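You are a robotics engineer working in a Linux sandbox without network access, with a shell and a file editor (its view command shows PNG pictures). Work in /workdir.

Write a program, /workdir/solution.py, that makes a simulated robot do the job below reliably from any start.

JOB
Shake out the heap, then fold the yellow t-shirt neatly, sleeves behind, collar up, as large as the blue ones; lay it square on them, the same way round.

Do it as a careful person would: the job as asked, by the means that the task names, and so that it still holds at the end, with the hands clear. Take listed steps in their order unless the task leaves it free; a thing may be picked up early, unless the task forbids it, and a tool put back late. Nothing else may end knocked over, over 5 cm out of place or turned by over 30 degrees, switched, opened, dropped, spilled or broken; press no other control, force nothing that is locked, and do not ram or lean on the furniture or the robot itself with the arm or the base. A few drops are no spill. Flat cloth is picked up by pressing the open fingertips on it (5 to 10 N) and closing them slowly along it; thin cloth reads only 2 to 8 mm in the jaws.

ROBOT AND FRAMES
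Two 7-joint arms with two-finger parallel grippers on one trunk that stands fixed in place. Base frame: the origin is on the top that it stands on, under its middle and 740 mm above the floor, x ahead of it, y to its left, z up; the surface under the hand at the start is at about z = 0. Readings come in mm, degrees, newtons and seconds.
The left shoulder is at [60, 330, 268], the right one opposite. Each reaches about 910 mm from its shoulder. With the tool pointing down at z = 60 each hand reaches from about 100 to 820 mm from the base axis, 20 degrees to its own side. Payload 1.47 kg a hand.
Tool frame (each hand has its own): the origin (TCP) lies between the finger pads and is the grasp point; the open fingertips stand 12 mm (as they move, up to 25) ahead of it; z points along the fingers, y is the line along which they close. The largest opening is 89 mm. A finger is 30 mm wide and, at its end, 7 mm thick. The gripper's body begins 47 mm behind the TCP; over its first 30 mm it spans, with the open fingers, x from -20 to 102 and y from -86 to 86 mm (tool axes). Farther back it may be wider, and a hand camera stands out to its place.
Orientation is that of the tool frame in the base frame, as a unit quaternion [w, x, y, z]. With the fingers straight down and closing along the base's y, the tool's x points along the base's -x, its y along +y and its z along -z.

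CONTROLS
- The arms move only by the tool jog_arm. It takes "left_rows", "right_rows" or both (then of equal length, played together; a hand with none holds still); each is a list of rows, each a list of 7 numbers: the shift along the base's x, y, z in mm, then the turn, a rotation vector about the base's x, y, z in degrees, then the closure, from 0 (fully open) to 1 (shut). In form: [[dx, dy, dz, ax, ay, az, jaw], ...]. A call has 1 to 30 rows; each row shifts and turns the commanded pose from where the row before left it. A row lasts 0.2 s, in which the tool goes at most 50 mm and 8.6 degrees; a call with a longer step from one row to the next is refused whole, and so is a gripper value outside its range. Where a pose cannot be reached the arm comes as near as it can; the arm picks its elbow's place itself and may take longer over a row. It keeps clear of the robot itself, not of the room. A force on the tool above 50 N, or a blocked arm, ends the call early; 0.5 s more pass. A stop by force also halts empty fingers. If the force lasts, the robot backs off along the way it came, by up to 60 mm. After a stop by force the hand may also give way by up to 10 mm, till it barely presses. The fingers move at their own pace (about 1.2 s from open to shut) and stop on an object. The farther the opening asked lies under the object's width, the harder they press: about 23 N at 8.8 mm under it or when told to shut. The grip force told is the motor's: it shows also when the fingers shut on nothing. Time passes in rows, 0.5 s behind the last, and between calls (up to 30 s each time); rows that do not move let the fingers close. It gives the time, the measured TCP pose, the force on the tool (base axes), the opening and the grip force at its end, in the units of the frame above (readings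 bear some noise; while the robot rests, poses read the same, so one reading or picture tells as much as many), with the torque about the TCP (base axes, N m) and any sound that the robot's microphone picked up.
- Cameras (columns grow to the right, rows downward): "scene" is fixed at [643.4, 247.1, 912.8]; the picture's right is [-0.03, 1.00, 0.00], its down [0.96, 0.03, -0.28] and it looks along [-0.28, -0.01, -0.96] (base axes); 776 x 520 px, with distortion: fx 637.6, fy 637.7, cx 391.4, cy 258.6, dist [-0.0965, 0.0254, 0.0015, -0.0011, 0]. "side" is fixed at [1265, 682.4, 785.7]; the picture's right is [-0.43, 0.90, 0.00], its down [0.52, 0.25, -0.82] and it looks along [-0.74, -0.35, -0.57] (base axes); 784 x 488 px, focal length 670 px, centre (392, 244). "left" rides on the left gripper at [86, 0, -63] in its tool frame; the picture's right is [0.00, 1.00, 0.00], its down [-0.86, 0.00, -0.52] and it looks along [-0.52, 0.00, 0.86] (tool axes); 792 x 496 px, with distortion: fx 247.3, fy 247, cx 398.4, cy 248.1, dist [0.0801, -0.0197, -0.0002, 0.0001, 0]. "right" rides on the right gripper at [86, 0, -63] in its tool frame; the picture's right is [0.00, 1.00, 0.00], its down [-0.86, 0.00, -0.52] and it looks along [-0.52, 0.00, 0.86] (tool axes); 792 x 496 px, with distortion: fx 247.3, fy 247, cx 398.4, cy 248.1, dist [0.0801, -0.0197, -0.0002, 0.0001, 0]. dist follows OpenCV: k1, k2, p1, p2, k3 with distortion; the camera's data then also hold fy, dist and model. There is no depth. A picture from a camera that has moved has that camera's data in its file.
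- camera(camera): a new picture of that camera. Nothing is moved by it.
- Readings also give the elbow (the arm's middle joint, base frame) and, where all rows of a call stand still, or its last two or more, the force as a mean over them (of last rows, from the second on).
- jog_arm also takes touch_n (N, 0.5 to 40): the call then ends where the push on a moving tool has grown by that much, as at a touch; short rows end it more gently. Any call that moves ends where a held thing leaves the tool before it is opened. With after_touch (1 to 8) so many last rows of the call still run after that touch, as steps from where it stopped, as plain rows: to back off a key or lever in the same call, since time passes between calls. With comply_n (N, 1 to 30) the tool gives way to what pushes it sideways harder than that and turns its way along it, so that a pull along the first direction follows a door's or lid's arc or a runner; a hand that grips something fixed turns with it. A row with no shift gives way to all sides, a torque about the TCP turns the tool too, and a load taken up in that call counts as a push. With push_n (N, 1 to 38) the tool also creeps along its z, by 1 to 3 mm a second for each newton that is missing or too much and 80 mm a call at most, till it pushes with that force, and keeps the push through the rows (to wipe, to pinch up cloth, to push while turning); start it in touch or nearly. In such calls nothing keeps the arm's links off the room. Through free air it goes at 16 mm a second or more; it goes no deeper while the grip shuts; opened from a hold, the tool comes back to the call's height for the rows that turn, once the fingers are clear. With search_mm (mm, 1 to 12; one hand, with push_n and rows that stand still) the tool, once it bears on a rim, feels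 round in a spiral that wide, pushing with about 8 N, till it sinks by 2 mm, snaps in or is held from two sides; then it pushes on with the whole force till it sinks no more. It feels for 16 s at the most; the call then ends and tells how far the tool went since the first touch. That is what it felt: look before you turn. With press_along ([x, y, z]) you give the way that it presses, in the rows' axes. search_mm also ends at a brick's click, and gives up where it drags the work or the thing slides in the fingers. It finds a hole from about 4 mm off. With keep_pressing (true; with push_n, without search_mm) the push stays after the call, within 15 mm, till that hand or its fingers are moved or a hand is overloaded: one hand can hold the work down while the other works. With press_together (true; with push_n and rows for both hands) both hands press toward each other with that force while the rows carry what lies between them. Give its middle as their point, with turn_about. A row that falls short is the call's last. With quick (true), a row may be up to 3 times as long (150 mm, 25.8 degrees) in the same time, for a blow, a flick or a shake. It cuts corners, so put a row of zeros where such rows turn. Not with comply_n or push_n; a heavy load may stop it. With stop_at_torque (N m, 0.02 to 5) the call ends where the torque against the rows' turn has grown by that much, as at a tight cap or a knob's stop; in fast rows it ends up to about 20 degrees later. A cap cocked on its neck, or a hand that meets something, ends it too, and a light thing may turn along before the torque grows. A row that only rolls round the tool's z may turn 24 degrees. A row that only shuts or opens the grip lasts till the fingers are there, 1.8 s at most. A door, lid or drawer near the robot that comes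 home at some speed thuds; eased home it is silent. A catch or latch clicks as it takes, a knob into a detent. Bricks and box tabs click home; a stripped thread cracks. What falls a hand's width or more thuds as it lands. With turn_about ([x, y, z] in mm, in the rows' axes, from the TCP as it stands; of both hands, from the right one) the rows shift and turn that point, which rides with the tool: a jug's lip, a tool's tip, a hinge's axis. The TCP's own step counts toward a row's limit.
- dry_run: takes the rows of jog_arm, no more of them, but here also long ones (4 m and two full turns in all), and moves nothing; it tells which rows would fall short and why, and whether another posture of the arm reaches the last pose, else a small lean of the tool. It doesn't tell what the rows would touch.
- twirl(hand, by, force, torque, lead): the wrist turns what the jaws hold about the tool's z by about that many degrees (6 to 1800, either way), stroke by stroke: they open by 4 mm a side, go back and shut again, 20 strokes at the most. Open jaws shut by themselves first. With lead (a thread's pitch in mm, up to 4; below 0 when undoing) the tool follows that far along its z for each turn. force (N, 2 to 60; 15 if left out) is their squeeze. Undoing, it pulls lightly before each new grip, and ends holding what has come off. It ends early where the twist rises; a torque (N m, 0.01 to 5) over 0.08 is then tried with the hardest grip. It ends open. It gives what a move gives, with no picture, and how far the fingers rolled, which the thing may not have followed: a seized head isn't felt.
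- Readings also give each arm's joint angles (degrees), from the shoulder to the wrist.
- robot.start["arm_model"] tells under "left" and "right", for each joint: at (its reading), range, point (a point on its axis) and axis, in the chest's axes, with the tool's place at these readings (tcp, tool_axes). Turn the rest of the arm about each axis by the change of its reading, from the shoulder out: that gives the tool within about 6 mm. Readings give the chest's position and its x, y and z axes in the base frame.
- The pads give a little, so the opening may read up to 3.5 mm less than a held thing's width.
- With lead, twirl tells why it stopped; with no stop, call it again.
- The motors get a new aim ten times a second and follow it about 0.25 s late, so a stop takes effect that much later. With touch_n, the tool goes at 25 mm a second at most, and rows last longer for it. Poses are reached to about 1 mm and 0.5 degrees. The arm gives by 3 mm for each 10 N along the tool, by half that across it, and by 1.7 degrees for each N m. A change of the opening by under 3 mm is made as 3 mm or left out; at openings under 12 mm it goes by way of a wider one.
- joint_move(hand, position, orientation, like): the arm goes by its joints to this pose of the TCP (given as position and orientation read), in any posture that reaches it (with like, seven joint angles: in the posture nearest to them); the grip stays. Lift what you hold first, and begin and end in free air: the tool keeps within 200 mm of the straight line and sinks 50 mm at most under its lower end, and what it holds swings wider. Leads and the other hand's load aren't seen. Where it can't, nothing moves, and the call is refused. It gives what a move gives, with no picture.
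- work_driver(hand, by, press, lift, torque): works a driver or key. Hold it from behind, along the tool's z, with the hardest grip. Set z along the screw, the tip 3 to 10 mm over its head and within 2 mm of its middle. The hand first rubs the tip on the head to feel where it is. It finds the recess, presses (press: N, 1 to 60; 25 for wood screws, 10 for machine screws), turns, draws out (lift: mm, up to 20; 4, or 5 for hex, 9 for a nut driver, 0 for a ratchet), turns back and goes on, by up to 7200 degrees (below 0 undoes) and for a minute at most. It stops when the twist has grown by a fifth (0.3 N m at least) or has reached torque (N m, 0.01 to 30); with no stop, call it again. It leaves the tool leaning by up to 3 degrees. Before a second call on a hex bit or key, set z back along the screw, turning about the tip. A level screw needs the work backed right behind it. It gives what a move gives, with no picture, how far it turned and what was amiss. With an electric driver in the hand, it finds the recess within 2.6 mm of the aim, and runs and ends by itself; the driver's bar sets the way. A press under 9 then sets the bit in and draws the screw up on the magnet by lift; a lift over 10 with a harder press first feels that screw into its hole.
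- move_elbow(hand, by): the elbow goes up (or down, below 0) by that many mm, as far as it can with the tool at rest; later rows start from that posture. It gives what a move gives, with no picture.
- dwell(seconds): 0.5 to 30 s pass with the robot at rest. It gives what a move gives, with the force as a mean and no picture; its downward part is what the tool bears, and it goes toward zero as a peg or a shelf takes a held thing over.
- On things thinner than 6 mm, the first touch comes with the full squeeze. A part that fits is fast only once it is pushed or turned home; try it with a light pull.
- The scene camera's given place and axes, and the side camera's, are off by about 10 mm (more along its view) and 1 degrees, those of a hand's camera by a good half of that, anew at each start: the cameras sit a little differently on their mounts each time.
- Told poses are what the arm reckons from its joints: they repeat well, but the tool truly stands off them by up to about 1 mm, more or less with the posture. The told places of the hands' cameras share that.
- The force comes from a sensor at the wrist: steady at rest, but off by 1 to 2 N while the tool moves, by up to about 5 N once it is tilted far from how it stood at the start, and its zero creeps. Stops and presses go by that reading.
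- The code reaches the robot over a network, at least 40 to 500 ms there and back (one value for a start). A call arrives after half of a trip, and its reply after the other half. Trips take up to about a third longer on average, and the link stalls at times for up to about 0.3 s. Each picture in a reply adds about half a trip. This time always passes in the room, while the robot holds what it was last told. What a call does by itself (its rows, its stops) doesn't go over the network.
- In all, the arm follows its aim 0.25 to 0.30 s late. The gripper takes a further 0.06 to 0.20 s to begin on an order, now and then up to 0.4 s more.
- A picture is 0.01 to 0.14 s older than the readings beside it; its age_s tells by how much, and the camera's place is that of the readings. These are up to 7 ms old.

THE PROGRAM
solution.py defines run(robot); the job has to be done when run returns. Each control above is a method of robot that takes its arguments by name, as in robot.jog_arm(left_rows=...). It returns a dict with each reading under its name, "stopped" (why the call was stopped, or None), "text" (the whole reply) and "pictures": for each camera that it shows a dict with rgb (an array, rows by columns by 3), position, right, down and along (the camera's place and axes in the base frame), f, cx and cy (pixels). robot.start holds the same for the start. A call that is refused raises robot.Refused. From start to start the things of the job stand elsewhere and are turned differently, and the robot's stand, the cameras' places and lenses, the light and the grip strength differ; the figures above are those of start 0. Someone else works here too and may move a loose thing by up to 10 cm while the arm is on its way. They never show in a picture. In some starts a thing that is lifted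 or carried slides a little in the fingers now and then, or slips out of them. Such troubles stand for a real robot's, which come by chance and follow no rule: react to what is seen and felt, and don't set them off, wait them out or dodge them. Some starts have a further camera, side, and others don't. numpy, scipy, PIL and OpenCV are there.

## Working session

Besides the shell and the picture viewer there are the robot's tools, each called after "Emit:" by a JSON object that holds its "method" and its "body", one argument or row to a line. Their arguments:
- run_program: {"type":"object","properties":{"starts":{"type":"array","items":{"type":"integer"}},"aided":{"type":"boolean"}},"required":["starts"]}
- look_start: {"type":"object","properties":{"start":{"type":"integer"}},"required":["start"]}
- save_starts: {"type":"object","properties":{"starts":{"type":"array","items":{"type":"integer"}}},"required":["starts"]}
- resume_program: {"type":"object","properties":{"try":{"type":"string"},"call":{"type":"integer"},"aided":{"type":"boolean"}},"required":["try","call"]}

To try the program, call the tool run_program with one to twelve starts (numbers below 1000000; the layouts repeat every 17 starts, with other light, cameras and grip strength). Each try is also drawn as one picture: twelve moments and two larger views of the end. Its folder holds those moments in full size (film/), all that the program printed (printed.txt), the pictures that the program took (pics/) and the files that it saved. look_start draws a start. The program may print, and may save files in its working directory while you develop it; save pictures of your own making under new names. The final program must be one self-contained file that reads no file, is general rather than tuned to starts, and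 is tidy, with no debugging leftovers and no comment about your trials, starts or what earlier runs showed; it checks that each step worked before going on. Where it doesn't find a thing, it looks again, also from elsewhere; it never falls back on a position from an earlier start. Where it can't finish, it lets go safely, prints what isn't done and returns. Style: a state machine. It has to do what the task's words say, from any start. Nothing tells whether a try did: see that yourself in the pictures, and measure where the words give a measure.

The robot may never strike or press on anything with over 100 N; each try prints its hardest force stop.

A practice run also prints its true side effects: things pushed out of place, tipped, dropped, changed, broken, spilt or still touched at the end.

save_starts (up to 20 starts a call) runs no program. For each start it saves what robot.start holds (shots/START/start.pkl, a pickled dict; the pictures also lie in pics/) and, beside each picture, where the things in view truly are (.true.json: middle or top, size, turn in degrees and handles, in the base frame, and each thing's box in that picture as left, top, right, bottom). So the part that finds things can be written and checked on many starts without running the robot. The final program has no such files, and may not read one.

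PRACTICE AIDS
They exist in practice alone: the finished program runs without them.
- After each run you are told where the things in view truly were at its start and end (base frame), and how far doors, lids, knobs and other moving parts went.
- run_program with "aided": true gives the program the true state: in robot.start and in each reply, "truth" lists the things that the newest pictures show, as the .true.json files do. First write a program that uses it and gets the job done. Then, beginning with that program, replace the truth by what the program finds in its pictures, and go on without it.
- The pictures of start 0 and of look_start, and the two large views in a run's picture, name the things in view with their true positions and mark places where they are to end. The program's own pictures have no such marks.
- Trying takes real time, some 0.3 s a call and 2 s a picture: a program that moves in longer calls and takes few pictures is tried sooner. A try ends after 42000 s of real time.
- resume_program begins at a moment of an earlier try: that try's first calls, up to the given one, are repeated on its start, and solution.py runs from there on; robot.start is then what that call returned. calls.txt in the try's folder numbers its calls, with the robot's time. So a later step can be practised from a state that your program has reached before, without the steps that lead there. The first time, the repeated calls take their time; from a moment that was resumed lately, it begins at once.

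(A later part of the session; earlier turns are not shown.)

```bash
cd /workdir; ls; ls q; cat solution.py; wc -l src/*.py dev/*.py; cat q/22.py; cat dev/lab.py
```

```text
data
dev
pics
q
runs
shots
solution.py
src
start0
22.py
done
import sys; sys.path.insert(0,'/workdir/dev')
from lab import run
   165 src/a_geom.py
   312 src/b_arm.py
   151 src/c_body.py
   289 src/d_sight.py
   390 src/e_moves.py
   347 src/f_plans.py
   158 src/g_eyes.py
    73 src/h_holds.py
   261 src/i_job.py
   155 src/z_weights.py
    70 dev/acts.py
    34 dev/aid.py
    47 dev/b1.py
    12 dev/build.py
    21 dev/charts.py
   416 dev/cloth.py
   121 dev/core.py
   118 dev/draw.py
     5 dev/ed.py
    87 dev/exp005.py
    20 dev/fold1.py
    52 dev/foldtest.py
    60 dev/gaptest.py
    61 dev/gen.py
    49 dev/hooks.py
   189 dev/jit.py
   162 dev/lab.py
    14 dev/lib.py
    89 dev/mock.py
    48 dev/mock0.py
    12 dev/mont.py
    11 dev/ms.py
    74 dev/net.py
    25 dev/ov.py
    24 dev/piles.py
    23 dev/pinches.py
    14 dev/pm.py
     7 dev/sheet.py
    41 dev/spots.py
    30 dev/stat1.py
    26 dev/steptest.py
    56 dev/table.py
    27 dev/top.py
    21 dev/why.py
  4367 total
L=X(robot,1,(287,59,164))
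if hasattr(robot,'c'): L.see('start',F1.at(pattern())[pattern()[:,1]<330])
else: L.outline=pickle.load(open(glob.glob('/workdir/runs/012*/see_start.pkl')[0],'rb'))[0]
F=fit_pattern(L.outline,pattern()[pattern()[:,1]<230],[F1]); print(F.origin,F.angle)
spot=Frame([258,380,0],344); hh_lay2(L,F,spot); L.see('laid',spot.at(pattern()))
sp=Spread(L.outline,L.views,1); F=sp.frame; print('SPREAD',F.origin,F.angle,np.array(sp.flaws)*10,sp.face,getattr(sp,'contrast',None)); folds={}
for side in(1,-1):
    for n in range(3):
        ups,outs=side_profile(L.outline,F,side)
        if outs.max()<120: break
        if n==0: k=(outs-500*((ups<290)|(ups>400))).argmax(); g=Grip(F.at([side*(outs[k]-3),ups[k]])+3*UP,side*F.side)
        else: k=(outs-ups/20).argmax(); g=Grip(F.at([side*outs[k],ups[k]+6])+3*UP,side*F.side,np.clip((outs[k]-107)/2.2,8,11))
        x,y=F.local(g.held); fold2(L,[g],[F.at([side*min(214-side*x,side*x-10),y])+(15+10*(n==0 and side<0))*UP],f's{side}_{n}')
        L.see(f's{side}_{n}',F.at(pattern()),6); F=refit(L,F,folds,side)
    folds[side]=np.median(side_profile(L.outline,F,side)[1])
F=refit(L,F,folds,0); F=Frame(F.at([(folds[1]-folds[-1])/2,0]),F.angle)
g=[Grip(F.at([x,200+L.outline.extent(F.at((x,200)),F.up)])+5*UP,F.up,12) for x in(86,-86)]
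fold2(L,g,[mirror(F,x,1,236,26) for x in g],'half',height=8,speed=240,snap=True); L.see('half',ring(F.at([0,117]),190),15,half=220)
b=L.outline.box().facing(F.angle+180); print('BOX',b.origin,b.angle,b.size); L.side('packet')
h=L.handler; pile=L.room.pile; g=Grip(b.origin-b.up*L.outline.extent(b.origin,-b.up)+5*UP,-b.up,14); goal=pile.at([0,-116+30])
g,c=h.plan_any([o for _,o in h.hands_for([(g,(goal,-pile.up,41))])],hang_keys); describe(c); L.take(g,c,15)
L.rows(c).along(c,[2],120).play(); L.snap('dragged',[*c,L.cam])
L.rows(c).along(c,[3,4],220).play(); L.grip('hang'); L.snap('hang',[*HANDS,'scene',L.cam])
L.rows(c).along(c,[5,6],200).rest(2).along(c,[7,8,9],200).play(); L.snap('laid',[*c,L.cam]); let_go2(L,c)
L.see('pile',ring(pile.origin,190),55,half=220); b=L.outline.box().facing(pile.angle); print('BOX',pile.local(b.origin),b.angle-pile.angle,b.size); L.side('end')
"""resume experiments: the next file in /workdir/q is run"""
import sys,os; sys.path.insert(0,'/workdir/dev')
import lib,traceback
from lib import *
from aid import Logged,chart_picture
class Wrap:
    def __init__(s,robot,n):
        s.r=robot; s.Refused=robot.Refused; s.start={**start(n),**{k:v for k,v in robot.start.items() if k!='pictures'}}
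    def __getattr__(s,name): return getattr(s.r,name)
class Lab:
    def __init__(s,robot,n):
        s.robot=Logged(Wrap(robot,n)); s.robot.t=s.robot.start.get('time',0); s.body=Body(s.robot); s.room=Room(*ROOMS[n%17]); s.k=0
        s.room.pile=Box([-900,-900,0],0,(215,244),41)
        for h in HANDS: s.body.opening[h]=0.0 if s.body.width(h)<12 else WIDEST if s.body.width(h)>85 else s.body.width(h)
        s._h=None
    @property
    def handler(s):
        if s._h is None: s._h=Handler(s.body,s.room)
        return s._h
    def view(s,camera): return Handler.view(s,camera)
    def rows(s,hands=HANDS): return Rows(s.body,list(hands))
    def grip(s,tag=''):
        print('  GRIP',tag,*['%s w%.1f g%.0f z%.1f f%s'%(h[0],s.body.width(h),s.body.now[h+'_gripper_force'],s.body.pose(h)[0][2],np.array(s.body.now[h+'_force'])) for h in HANDS],flush=True)
    def snap(s,tag,cameras=HANDS):
        out=[]
        for c in cameras:
            v=s.view(c); s.k+=1; cv2.imwrite(f'p{s.k:02d}_{tag}_{c}.jpg',v.rgb[...,::-1],[1,93]); out.append(v)
        return out
    def chart(s,tag,views,centre,half=330,height=4,marks=()):
        c=Chart(np.array(centre,float),half,views,s.room,height,step=max(half/220,.7)); s.k+=1
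        im=chart_picture(c,None,marks); cv2.putText(im,tag,(4,16),0,.55,(255,255,255),2); cv2.imwrite(f'c{s.k:02d}_{tag}.jpg',im); return c
    def edge(s,hand,point,outward,view=None):
        """the true edge near a point, from the hand's picture"""
        view=view or s.view(hand); t=np.arange(-30,30,.5); across=np.cross(UP,outward)
        pts=at_height(point,3)+t[None,:,None]*outward+np.arange(-10,11,5)[:,None,None]*across
        y=cv2.remap(yellowness(view.rgb),view.project(pts),None,cv2.INTER_LINEAR)>0
        d=np.median(y.sum(1))*.5-30; print('  edge',hand,d); return at_height(point,0)+d*outward
    def frame_for(s,hand,outward,roll=0.,pitch=0.):
        """tool down, closing across an edge, nearest to the present yaw; roll lowers the outer finger"""
        now=bearing(s.body.pose(hand)[1][:,0]); yaw=now+wrap(2*(bearing(outward)+90-now))/2
        return spin(np.radians(pitch)*tool_down(yaw)[:,1])@tool_down(yaw,roll,bearing(-outward))
def run(robot):
    for f in sorted(glob.glob('/workdir/q/*.py')):
        g=f.replace('/q/','/q/done/')
        try: os.rename(f,g)
        except OSError: continue
        print('EXPERIMENT',os.path.basename(f),time.strftime('%H:%M:%S'))
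        env=dict(globals()); env['robot']=robot
        try: exec(open(g).read(),env)
        except Exception: traceback.print_exc(file=sys.stdout)
        print('END',time.strftime('%H:%M:%S')); return
F1=Frame([628,334,0],157.7)
def pinch(L,spec,close,force=7,rest=3,snap=True):
    """spec: hand -> dict(at, out, opening, margin, roll, along) ; close: openings of the closing rows"""
    hover={}
    for h,p in spec.items():
        out=p['out']; p['frame']=L.frame_for(h,np.cross(UP,out) if p.get('along') else out,p.get('roll',0),p.get('pitch',0))
        hover[h]=(at_height(p['at'],85),p['frame'])
    L.rows(spec).to(hover,240,{h:p['opening'] for h,p in spec.items()},2).play()
    near={}
    for h,p in spec.items():
        e=L.edge(h,p['at'],p['out']); mid=e+p['out']*(p['margin']-(15 if p.get('along') else p['opening']/2)); near[h]=(at_height(mid,p.get('z',4)+9),p['frame'])
    L.rows(spec).to(near,120).play()
    r=L.rows(spec).rest(rest); n=len(close)
    for k,gap in enumerate(close):
        r.by({h:-p['out']*p['opening']/2*p.get('shift',.8)*(not p.get('along'))/n for h,p in spec.items()},opening=float(gap))
    r.play(push_n=force,press_along=[0,0,-1]); L.grip('shut')
    if snap: L.snap('shut',spec)
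def pinch2(L,spec,close=(0,),force=7,rest=3,refine=True):
    """spec: hand -> dict(at, out, opening, depth, skew, roll, pitch)"""
    hover={}
    for h,p in spec.items():
        p['axis']=heading(bearing(p['out'])+p.get('skew',0)); p['frame']=L.frame_for(h,p['axis'],p.get('roll',0),p.get('pitch',0)); p.setdefault('opening',30)
        hover[h]=(at_height(p['at'],p.get('z',0)+70),p['frame'])
    L.rows(spec).to(hover,240,{h:p['opening'] for h,p in spec.items()},2).play()
    near={}
    for h,p in spec.items():
        p['edge']=L.edge(h,p['at'],p['out']) if refine else p['at']; mid=p['edge']-p['out']*p.get('depth',10)
        near[h]=(at_height(mid,p.get('z',0)+p.get('above',9)+15*abs(np.sin(np.radians(p.get('pitch',0))))+20*abs(np.sin(np.radians(p.get('roll',0))))),p['frame'])
    L.rows(spec).to(near,150).play()
    r=L.rows(spec).rest(rest); n=len(close)
    for k,gap in enumerate(close):
        r.by({h:-p['axis']*(p['axis']@p['out'])*p['opening']/2*p.get('shift',.8)/n for h,p in spec.items()},opening=float(gap))
    r.play(push_n=force,press_along=[0,0,-1]); L.grip('shut')
def probe(L,spec,tag,**k):
    print('PROBE',tag,{h:{a:b for a,b in p.items() if a not in('at','out')} for h,p in spec.items()})
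    pinch2(L,spec,**k); L.rows(spec).by(35*UP,180).play(); L.grip('up'); L.snap(tag,spec)
    L.rows(spec).by({h:-32*UP+p['out']*12 for h,p in spec.items()},180).by(0*UP,opening=30.).by(40*UP).play()

class X(Lab):
    """experiments with the real handler"""
    def __init__(s,robot,n,pile):
        super().__init__(robot,n); s.room.pile=Box([pile[0],pile[1],0],pile[2],(210,233),41.); s.eyes=Eyes(s.handler); s.outline=None
        s.cam='side' if 'side' in s.robot.start['pictures'] else 'scene'
    def see(s,tag,points,height=4,frame=None,half=330,lines=()):
        s.outline,s.views=s.eyes.shirt(points,height); c=Chart(s.outline.centre,half,s.views,s.room,height,step=half/330); s.k+=1
        im=chart_picture(c,s.outline); cv2.putText(im,tag,(4,16),0,.55,(255,255,255),2); cv2.imwrite(f'c{s.k:02d}_{tag}.jpg',im)
        pickle.dump((s.outline,s.views),open(f'see_{tag}.pkl','wb')); print('  SEE',tag,'area',s.outline.area,s.robot.yellow and {k:s.robot.yellow.get(k) for k in('size','top_z','lies_open','own_corners','neck')},flush=True)
    def take(s,grips,courses,height=4):
        s.handler.approach(courses)
        for h,c in courses.items():
            if s.outline is not None:
                d=s.eyes.aim(h,grips[h].middle,s.outline,height); print('  AIM',h,d); c.positions=c.positions+d
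        s.handler.pinch(grips,courses); s.grip('shut')
    def side(s,tag): s.snap(tag,[s.cam])
def describe(courses):
    for h,c in courses.items():
        print('  COURSE',h,'strain %.1f'%c.strain)
        for p,f in zip(c.positions,c.frames): print('      ',p.round(),'yaw %.0f lean %.0f toward %.0f'%(bearing(f[:,0]),np.degrees(np.arccos(-f[2,2])),bearing(f[:,2])))
def hh_lay(L,frame,spot,shake=False,tension=3.):
    h=L.handler; S=Spots.__new__(Spots); S.handler=h
    sides=dict(zip(HANDS,(1,-1) if frame.side[1]>0 else (-1,1)))
    grips={k:Grip(frame.at([sides[k]*158,0])+3*UP,-frame.up) for k in HANDS}
    shares=np.array([1,.7,.35,0]); paths={}
    for k in HANDS:
        o=(1 if (spot.side[1]>0)==(k=='left') else -1)*168; paths[k]=spot.at(np.c_[o+0*shares,25+shares*520])+(shares*450+12)[:,None]*UP
    c=h.plan(S.lay_keys(grips,spot,paths)); describe(c); L.take(grips,c)
    L.rows().by(25*UP,130).along(c,[2],300).along(c,[3,4],420).play(); L.grip('top')
    h.stretch(c,5); L.grip('stretched'); L.side('hang')
    L.rows().along(c,[5],240).along(c,[6],300).play(); L.grip('mid'); L.side('mid')
    L.rows().along(c,[7,8],300).play(); L.grip('down'); L.side('down'); L.snap('down')
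    h.let_go(c)
def fold(L,grips,targets,tag,keys=None,height=5,speed=170):
    h=L.handler; p=h.plan_any([o for _,o in h.hands_for(list(zip(grips,targets)))],keys or fold_keys); g,c=p; describe(c); L.take(g,c,height)
    n=len(next(iter(c.values())).positions)
    L.rows(c).along(c,range(2,5),speed).play(); L.side(tag+'_mid')
    L.rows(c).along(c,range(5,n-2),speed).play(); L.grip('over'); L.snap(tag+'_over',[*c,L.cam]); h.let_go(c)
def mirror(frame,grip,axis,line,z):
    p=frame.local(grip.held); p[axis]=2*line-p[axis]; return frame.at(p)+z*UP

def drop(frame,gap): return np.abs(frame[2,:2])@[15,gap/2+7]
def let_go2(L,c):
    gap=max(L.body.width(h) for h in c)+20; up={h:drop(x.frames[-3],gap)*UP for h,x in c.items()}
    (L.rows(c).by({h:u*.6+.5*UP for h,u in up.items()},opening=gap,least=2).to({h:(x.positions[-2]+up[h],x.frames[-2]) for h,x in c.items()},120)
      .to(poses(c,-1),250,WIDEST).play())
def hh_lay2(L,frame,spot):
    h=L.handler; sides=dict(zip(HANDS,(1,-1) if frame.side[1]>0 else (-1,1))); keys={}
    grips={k:Grip(frame.at([sides[k]*L.outline.extent(frame.at([0,16]),sides[k]*frame.side),13])+3*UP,sides[k]*frame.side) for k in HANDS}
    span=norm(grips['left'].held-grips['right'].held); mid=(grips['left'].held+grips['right'].held)/2; print('span',span)
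    a0=bearing(grips['left'].held-grips['right'].held); ends={k:(1 if (spot.side[1]>0)==(k=='left') else -1) for k in HANDS}; turn=wrap(bearing(ends['left']*spot.side)-a0)
    top=spot.at([0,535])+462*UP
    for k,g in grips.items():
        s=1 if k=='left' else -1; yaw=g.yaws(h.bases[k])[0]; ks=g.keys(yaw,h.bases[k])
        for sh,he in((.1,.3),(.55,.8),(1,1)): ks.append(Key(at_height(mid+sh*(top-mid)+s*heading(a0+sh*turn)*(span/2-4+10*sh),he*462),yaw+sh*turn,85*he,40*he+35,40))
        out=ends[k]*spot.side
        for sh,w,roll,pitch in((.7,10,75,60),(.35,10,55,55),(.08,8,35,40)): ks.append(Key(spot.at([0,15+sh*520])+out*(span/2+w)+(sh*450+12)*UP,yaw+turn,roll,pitch,30))
        way=unit(out-.5*spot.up); end=spot.at([0,13])+out*(span/2)+10*UP
        ks+=[Key(p,yaw+turn,12,25,20,-22*way) for p in(end,end+30*way,end+30*way+HOVER*UP)]; keys[k]=ks
    c=h.plan(keys); describe(c); L.take(grips,c)
    L.rows().by(25*UP,130).along(c,[2],300).along(c,[3,4],420).rest(1).along(c,[5,6,7,8],300).play(); L.grip('down'); L.snap('down',[*HANDS,L.cam]); let_go2(L,c)
def fold2(L,grips,targets,tag,height=5,speed=200,snap=False):
    h=L.handler; g,c=h.plan_any([o for _,o in h.hands_for(list(zip(grips,targets)))],fold_keys); describe(c); L.take(g,c,height)
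    n=len(next(iter(c.values())).positions)
    if snap: L.rows(c).along(c,range(2,5),speed).play(); L.snap(tag+'_mid',[*c,L.cam])
    L.rows(c).along(c,range(5 if snap else 2,n-2),speed).play(); L.grip('over'); L.snap(tag+'_over',[*c,L.cam][:3 if snap else 1]); let_go2(L,c)
def refit(L,F,folds,busy):
    p=pattern(folds); p=p[(p[:,0]*busy<70)&(np.abs(p[:,0])<175)]; F=fit_pattern(L.outline,p,[F]); print('  FRAME',F.origin,round(F.angle,1),*[side_profile(L.outline,F,s)[1][::2] for s in(1,-1)],sep='\n   '); return F
def hang_keys(g,aim,yaw,base):
    goal,ahead,z=aim; turn=wrap(bearing(ahead)-bearing(g.outward)); ks=g.keys(yaw,base); top=goal-ahead*235+(z+225)*UP
    ks+=[Key(g.held+g.outward*70+35*UP,yaw,15,30,10),Key(g.held-g.outward*40+200*UP,yaw,25,30,15),Key(g.held-g.outward*80+290*UP,yaw,25,30,15),Key(top+40*UP,yaw+turn,25,30,10),Key(top,yaw+turn,20,25,8)]
    ks+=[Key(goal-ahead*d+(z+e)*UP,yaw+turn,12,20,6,-l*ahead) for d,e,l in((130,135,12),(50,55,22),(0,16,26),(-25,20,26),(-25,120,12))]
    return ks
```

Emit:
{"method": "resume_program", "body": {
  "try": "007_start1",
  "call": 102,
  "aided": true
}}

```text
start 1: the program ran to its end; ended at 313 s after 48 calls; force stops 0; side effects: none; picture: runs/014_start1/film.png
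truly, at the start (base frame, mm): yellow t-shirt middle [520.0, 458.0, 35.0], its own corners (two of the hem, then the upper outer ends) [[588.0, 416.0, 2.0], [509.0, 435.0, 1.0], [551.0, 553.0, 1.0], [539.0, 365.0, 3.0]], the middle of its top edge [462.0, 547.0, 2.0], 18% lying open; folded blue t-shirt middle [287.0, 59.0, 31.0], turned 74.0 degrees; folded blue t-shirt middle [288.0, 55.0, 10.0], turned 71.0 degrees
truly, at the end (base frame, mm): yellow t-shirt middle [467.0, 339.0, 7.0], its own corners (two of the hem, then the upper outer ends) [[317.0, 537.0, 25.0], [262.0, 321.0, 16.0], [585.0, 282.0, 12.0], [651.0, 521.0, 5.0]], the middle of its top edge [656.0, 242.0, 2.0], 70% lying open; folded blue t-shirt middle [287.0, 58.0, 31.0], turned 74.0 degrees
eal 8/390 t 296.6(+4.2)  l[199, 615, 232] w89.0 f1 r[378, 253, 432] w89.0 f0 dq 0
40 joint_move right  | think 0.0 real 6/396 t 298.9(+2.3)  l[199, 615, 232] w89.0 f1 r[239, 214, 132] w89.0 f0 dq 0
41 camera right  | think 0.0 real 2/398 t 298.9(+0.0) 
  AIM right [-7.5  0.   0. ]
42 jog_arm 4  | think 0.3 real 12/410 t 300.9(+2.0)  l[199, 615, 232] w89.0 f1 r[228, 217, 30] w33.9 f1
43 jog_arm 4 push | think 0.0 real 42/452 t 302.9(+2.0)  l[199, 615, 232] w89.0 f1 r[233, 233, 28] w3.8 f6
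  GRIP shut l w89.0 g0 z207.5 f[ 0.2 -0.2  0.6] r w3.8 g23 z3.0 f[0.4 1.  6.4]
44 jog_arm 8  | think 0.0 real 48/501 t 305.2(+2.3)  l[199, 615, 232] w89.0 f1 r[256, 299, 35] w3.8 f1
  GRIP over l w89.0 g0 z207.4 f[ 0.2 -0.1  0.5] r w3.8 g23 z10.8 f[-0.5 -0.2  0.3]
45 camera right  | think 0.0 real 5/505 t 305.2(+0.0) 
46 jog_arm 6  | think 0.0 real 38/543 t 307.5(+2.3)  l[199, 615, 232] w89.0 f1 r[261, 326, 144] w88.3 f1
47 joint_move right  | think 0.2 real 6/550 t 309.1(+1.6)  l[199, 615, 232] w89.0 f1 r[382, 235, 414] w89.0 f0 dq 2
48 joint_move left  | think 0.0 real 10/560 t 312.6(+3.5) stopped (left hand): the arm was blocked (forearm on something outside); the commanded pose is now the measured one l[414, 534, 356] w89.0 f3 r[380, 236, 412] w89.0 f1 dq 80
Traceback (most recent call last):
  File "/workdir/dev/lab.py", line 49, in run
    try: exec(open(g).read(),env)
         ~~~~^^^^^^^^^^^^^^^^^^^^
  File "<string>", line 14, in <module>
  File "/workdir/dev/lab.py", line 96, in see
    s.outline,s.views=s.eyes.shirt(points,height); c=Chart(s.outline.centre,half,s.views,s.room,height,step=half/330); s.k+=1
                      ~~~~~~~~~~~~^^^^^^^^^^^^^^^
  File "/tmp/all_src.py", line 1702, in shirt
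    views = views or self.handler.survey(points)
                     ~~~~~~~~~~~~~~~~~~~^^^^^^^^
  File "/tmp/all_src.py", line 1170, in survey
    return self.views_from({other(first): second, first: posture})
           ~~~~~~~~~~~~~~~^^^^^^^^^^^^^^^^^^^^^^^^^^^^^^^^^^^^^^^^
  File "/tmp/all_src.py", line 1175, in views_from
    self.travel(stance)
    ~~~~~~~~~~~^^^^^^^^
  File "/tmp/all_src.py", line 1077, in travel
    self.body.swing(hand, posture)
    ~~~~~~~~~~~~~~~^^^^^^^^^^^^^^^
  File "/tmp/all_src.py", line 570, in swing
    raise Trouble(f"the {hand} arm was stopped: {reply['stopped']}")
lib.Trouble: the left arm was stopped: stopped (left hand): the arm was blocked (forearm on something outside); the commanded pose is now the measured one
END 07:20:26
```

```bash
cd /workdir; cat runs/014_start1/printed.txt | cut -c1-220; ls runs/014_start1; python dev/ms.py 3 660 '014*/c*.jpg'; cp /tmp/m.jpg /tmp/m1.jpg; python dev/ms.py 3 660 '014*/p*.jpg'
```

```text
EXPERIMENT 22.py 07:11:06
clock 07:11:06
1 joint_move left  | think 9.0 real 17/26 t 240.2(+11.1)  l[581, 491, 356] w89.0 f2 r[555, 179, 137] w89.0 f0 dq 1
2 joint_move right  | think 0.0 real 3/29 t 242.0(+1.8)  l[581, 491, 355] w89.0 f2 r[411, 274, 461] w89.0 f0 dq 2
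3 camera right  | think 0.0 real 1/31 t 242.0(+0.0) 
4 camera left  | think 0.0 real 1/32 t 242.0(+0.0) 
5 camera scene  | think 0.0 real 1/33 t 242.0(+0.0) 
  SEE start area 130268.0 {'size': None, 'top_z': 29.0, 'lies_open': 0.71, 'own_corners': [[694.0, 495.0, 2.0], [562.0, 173.0, 4.0], [203.0, 211.0, 4.0], [388.0, 638.0, 4.0]], 'neck': [375.0, 394.0, 2.0]}
[637.8 326.1   0. ] 158.19690150422437
span 302.80000000000007
  COURSE left strain 0.4
       [687. 483. 108.] yaw -33 lean 21 toward -67
       [687. 483.   3.] yaw -28 lean 12 toward -57
       [694. 459. 139.] yaw -44 lean 33 toward -71
       [755. 421. 370.] yaw -27 lean 64 toward -36
       [816. 384. 462.] yaw -0 lean 74 toward -37
       [667. 431. 327.] yaw -24 lean 58 toward -54
       [492. 481. 170.] yaw -20 lean 44 toward -81
       [356. 518.  48.] yaw -30 lean 21 toward -65
       [312. 522.  10.] yaw -24 lean 39 toward -67
       [307. 551.  10.] yaw -20 lean 33 toward -70
       [307. 551. 115.] yaw -21 lean 36 toward -72
  COURSE right strain 0.6
       [564. 177. 108.] yaw -3 lean 15 toward 59
       [564. 177.   3.] yaw -4 lean 12 toward 24
       [586. 182. 139.] yaw -8 lean 14 toward 16
       [657. 131. 370.] yaw -8 lean 30 toward 28
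       [729.  81. 462.] yaw -5 lean 53 toward 16
       [578. 120. 327.] yaw -0 lean 29 toward 2
       [403. 171. 170.] yaw -1 lean 14 toward -83
       [268. 211.  48.] yaw 3 lean 6 toward -91
       [229. 231.  10.] yaw 2 lean 14 toward 46
       [208. 209.  10.] yaw 0 lean 19 toward 38
       [208. 209. 115.] yaw 5 lean 19 toward 43
6 joint_move left  | think 1.3 real 5/39 t 245.9(+3.9)  l[683, 492, 131] w89.0 f1 r[412, 273, 460] w89.0 f0 dq 0
7 joint_move right  | think 0.0 real 3/42 t 247.5(+1.6)  l[684, 492, 132] w89.0 f1 r[560, 172, 133] w89.0 f1 dq 1
8 camera left  | think 0.1 real 2/43 t 247.5(+0.0) 
  AIM left [-4.5  3.   0. ]
9 camera right  | think 0.2 real 2/45 t 247.5(+0.0) 
  AIM right [-4.5  3.   0. ]
10 jog_arm 4  | think 0.1 real 7/53 t 250.2(+2.7)  l[679, 491, 31] w33.6 f1 r[555, 177, 32] w33.9 f0
11 jog_arm 4 push | think 0.0 real 23/76 t 252.2(+2.0)  l[674, 478, 29] w3.5 f6 r[556, 191, 28] w3.2 f6
  GRIP shut l w3.5 g23 z4.2 f[-0.6 -1.   5.6] r w3.2 g23 z3.2 f[-0.3 -0.2  5.6]
12 jog_arm 24  | think 0.0 real 80/155 t 257.7(+5.5)  l[301, 542, 30] w3.2 f14 r[220, 228, 32] w3.2 f3
  GRIP down l w3.2 g23 z10.4 f[ 3.7 -2.8 13.3] r w3.2 g23 z7.3 f[1.1 0.3 3. ]
13 camera left  | think 0.0 real 5/160 t 257.7(+0.0) 
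14 camera right  | think 0.0 real 6/166 t 257.7(+0.0) 
15 camera side  | think 0.0 real 5/171 t 257.7(+0.0) 
16 jog_arm 6  | think 0.0 real 26/197 t 261.1(+3.4)  l[297, 567, 131] w88.3 f2 r[198, 206, 137] w89.0 f1
17 joint_move right  | think 0.4 real 3/200 t 262.8(+1.7)  l[297, 567, 131] w88.3 f2 r[372, 173, 298] w89.0 f0 dq 3
18 joint_move right  | think 0.0 real 3/203 t 264.3(+1.5)  l[297, 567, 131] w88.3 f2 r[312, 238, 440] w89.0 f1 dq 0
19 joint_move left  | think 0.0 real 4/207 t 266.5(+2.2)  l[220, 445, 146] w88.3 f2 r[312, 238, 439] w89.0 f0 dq 2
20 joint_move left  | think 0.0 real 3/209 t 268.1(+1.6)  l[240, 418, 328] w88.3 f0 r[312, 238, 439] w89.0 f1 dq 3
21 camera right  | think 0.0 real 1/211 t 268.1(+0.0) 
22 camera left  | think 0.0 real 2/213 t 268.1(+0.0) 
23 camera scene  | think 0.0 real 1/214 t 268.1(+0.0) 
  SEE laid area 163264.0 {'size': None, 'top_z': 33.0, 'lies_open': 0.89, 'own_corners': [[317.0, 535.0, 25.0], [211.0, 226.0, 24.0], [531.0, 80.0, 20.0], [651.0, 521.0, 5.0]], 'neck': [656.0, 242.0, 2.0]}
SPREAD [243.2 376.9   0. ] 343.7626050277482 [14.   0.7  3.2  1.8  3.7] 1 0.055560272
  COURSE left strain 0.0
       [522.  55. 108.] yaw -16 lean 6 toward 74
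       [522.  55.   3.] yaw -16 lean 6 toward 74
       [534.  94.  43.] yaw -16 lean 0 toward 0
       [545. 132.  82.] yaw -16 lean 0 toward 0
       [557. 174.  97.] yaw -16 lean 6 toward -106
       [569. 216.  86.] yaw -16 lean 14 toward -106
       [580. 255.  52.] yaw -16 lean 22 toward -106
       [588. 280.  15.] yaw -16 lean 26 toward -106
       [597. 311.  18.] yaw -16 lean 26 toward -106
       [597. 311. 120.] yaw -16 lean 10 toward -106
24 joint_move right  | think 1.5 real 6/221 t 272.0(+3.9)  l[240, 419, 328] w88.3 f1 r[119, 21, 318] w89.0 f0 dq 5
25 joint_move left  | think 0.0 real 5/226 t 274.4(+2.4)  l[314, 398, 128] w88.3 f1 r[120, 21, 318] w89.0 f0 dq 2
26 joint_move left  | think 0.0 real 5/231 t 277.3(+2.9)  l[522, 52, 133] w88.3 f0 r[120, 21, 318] w89.0 f0 dq 1
27 camera left  | think 0.0 real 1/233 t 277.3(+0.0) 
  AIM left [-3.  3.  0.]
28 jog_arm 4  | think 0.3 real 6/239 t 279.3(+2.0)  l[518, 56, 30] w33.6 f1 r[120, 21, 318] w89.0 f0
29 jog_arm 4 push | think 0.0 real 25/264 t 281.4(+2.1)  l[524, 69, 28] w3.8 f8 r[120, 21, 318] w89.0 f0
  GRIP shut l w3.8 g23 z3.2 f[-1.2  1.3  7.3] r w89.0 g0 z292.6 f[-0.3  0.2 -0.2]
30 jog_arm 12  | think 0.0 real 49/314 t 284.4(+3.0)  l[587, 294, 34] w3.5 f3 r[120, 21, 318] w89.0 f0
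  GRIP over l w3.5 g23 z11.5 f[ 1.  -1.4  2.8] r w89.0 g0 z292.6 f[-0.2  0.3 -0.3]
31 camera left  | think 0.0 real 5/319 t 284.4(+0.0) 
32 jog_arm 6  | think 0.0 real 35/354 t 286.6(+2.2)  l[593, 319, 144] w70.4 f1 r[120, 21, 318] w89.0 f0
33 joint_move left  | think 0.3 real 9/364 t 288.4(+1.8)  l[401, 402, 186] w89.0 f2 r[120, 21, 318] w89.0 f1 dq 2
34 joint_move left  | think 0.0 real 5/369 t 290.2(+1.8)  l[298, 427, 358] w89.0 f1 r[120, 21, 318] w89.0 f0 dq 3
35 joint_move right  | think 0.0 real 6/375 t 292.4(+2.2)  l[298, 428, 357] w89.0 f1 r[378, 253, 432] w89.0 f0 dq 2
36 camera right  | think 0.0 real 2/377 t 292.4(+0.0) 
37 camera left  | think 0.0 real 2/379 t 292.4(+0.0) 
38 camera scene  | think 0.0 real 2/380 t 292.4(+0.0) 
  SEE s1_0 area 132452.0 {'size': None, 'top_z': 36.0, 'lies_open': 0.73, 'own_corners': [[317.0, 535.0, 25.0], [234.0, 223.0, 23.0], [586.0, 282.0, 12.0], [651.0, 521.0, 5.0]], 'neck': [656.0, 242.0, 2.0]}
  FRAME
   [247.8 377.9   0. ]
   343.1
   [119. 166. 164. 155. 150. 141. 134. 127. 120. 115. 110. 110. 109. 108. 108. 107. 106. 106. 105. 104. 104. 103. 102. 102. 101. 100.  94.]
   [174. 167. 167. 166. 167. 167. 168. 169. 170. 172. 172. 173. 174. 175. 173. 216. 225. 232. 237. 248. 259. 253. 229. 203. 171. 132.  86.]
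  COURSE right strain 1.0
       [237. 219. 108.] yaw -14 lean 12 toward 104
       [237. 219.   3.] yaw -16 lean 6 toward 69
       [244. 240.  16.] yaw -21 lean 2 toward 2
       [247. 252.  30.] yaw -17 lean 1 toward -117
       [251. 265.  37.] yaw -19 lean 1 toward -53
       [255. 278.  35.] yaw -13 lean 7 toward -116
       [259. 290.  26.] yaw -18 lean 13 toward -140
       [261. 298.  15.] yaw -15 lean 10 toward -121
       [270. 329.  18.] yaw -18 lean 7 toward 137
       [270. 329. 120.] yaw -19 lean 7 toward 55
39 joint_move left  | think 1.5 real 8/390 t 296.6(+4.2)  l[199, 615, 232] w89.0 f1 r[378, 253, 432] w89.0 f0 dq 0
40 joint_move right  | think 0.0 real 6/396 t 298.9(+2.3)  l[199, 615, 232] w89.0 f1 r[239, 214, 132] w89.0 f0 dq 0
41 camera right  | think 0.0 real 2/398 t 298.9(+0.0) 
  AIM right [-7.5  0.   0. ]
42 jog_arm 4  | think 0.3 real 12/410 t 300.9(+2.0)  l[199, 615, 232] w89.0 f1 r[228, 217, 30] w33.9 f1
43 jog_arm 4 push | think 0.0 real 42/452 t 302.9(+2.0)  l[199, 615, 232] w89.0 f1 r[233, 233, 28] w3.8 f6
  GRIP shut l w89.0 g0 z207.5 f[ 0.2 -0.2  0.6] r w3.8 g23 z3.0 f[0.4 1.  6.4]
44 jog_arm 8  | think 0.0 real 48/501 t 305.2(+2.3)  l[199, 615, 232] w89.0 f1 r[256, 299, 35] w3.8 f1
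  GRIP over l w89.0 g0 z207.4 f[ 0.2 -0.1  0.5] r w3.8 g23 z10.8 f[-0.5 -0.2  0.3]
45 camera right  | think 0.0 real 5/505 t 305.2(+0.0) 
46 jog_arm 6  | think 0.0 real 38/543 t 307.5(+2.3)  l[199, 615, 232] w89.0 f1 r[261, 326, 144] w88.3 f1
47 joint_move right  | think 0.2 real 6/550 t 309.1(+1.6)  l[199, 615, 232] w89.0 f1 r[382, 235, 414] w89.0 f0 dq 2
48 joint_move left  | think 0.0 real 10/560 t 312.6(+3.5) stopped (left hand): the arm was blocked (forearm on something outside); the commanded pose is now the measured one l[414, 534, 356] w89.0 f3 r[380, 236, 412] w89
Traceback (most recent call last):
  File "/workdir/dev/lab.py", line 49, in run
    try: exec(open(g).read(),env)
         ~~~~^^^^^^^^^^^^^^^^^^^^
  File "<string>", line 14, in <module>
  File "/workdir/dev/lab.py", line 96, in see
    s.outline,s.views=s.eyes.shirt(points,height); c=Chart(s.outline.centre,half,s.views,s.room,height,step=half/330); s.k+=1
                      ~~~~~~~~~~~~^^^^^^^^^^^^^^^
  File "/tmp/all_src.py", line 1702, in shirt
    views = views or self.handler.survey(points)
                     ~~~~~~~~~~~~~~~~~~~^^^^^^^^
  File "/tmp/all_src.py", line 1170, in survey
    return self.views_from({other(first): second, first: posture})
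           ~~~~~~~~~~~~~~~^^^^^^^^^^^^^^^^^^^^^^^^^^^^^^^^^^^^^^^^
  File "/tmp/all_src.py", line 1175, in views_from
    self.travel(stance)
    ~~~~~~~~~~~^^^^^^^^
  File "/tmp/all_src.py", line 1077, in travel
    self.body.swing(hand, posture)
    ~~~~~~~~~~~~~~~^^^^^^^^^^^^^^^
  File "/tmp/all_src.py", line 570, in swing
    raise Trouble(f"the {hand} arm was stopped: {reply['stopped']}")
lib.Trouble: the left arm was stopped: stopped (left hand): the arm was blocked (forearm on something outside); the commanded pose is now the measured one
END 07:20:26
c01_start.jpg
c05_laid.jpg
c07_s1_0.jpg
calls.txt
film
film.png
log.pkl
p02_down_left.jpg
p03_down_right.jpg
p04_down_side.jpg
p06_s1_0_over_left.jpg
p08_s1_1_over_right.jpg
pics
printed.txt
see_laid.pkl
see_s1_0.pkl
see_start.pkl
solution.py
```

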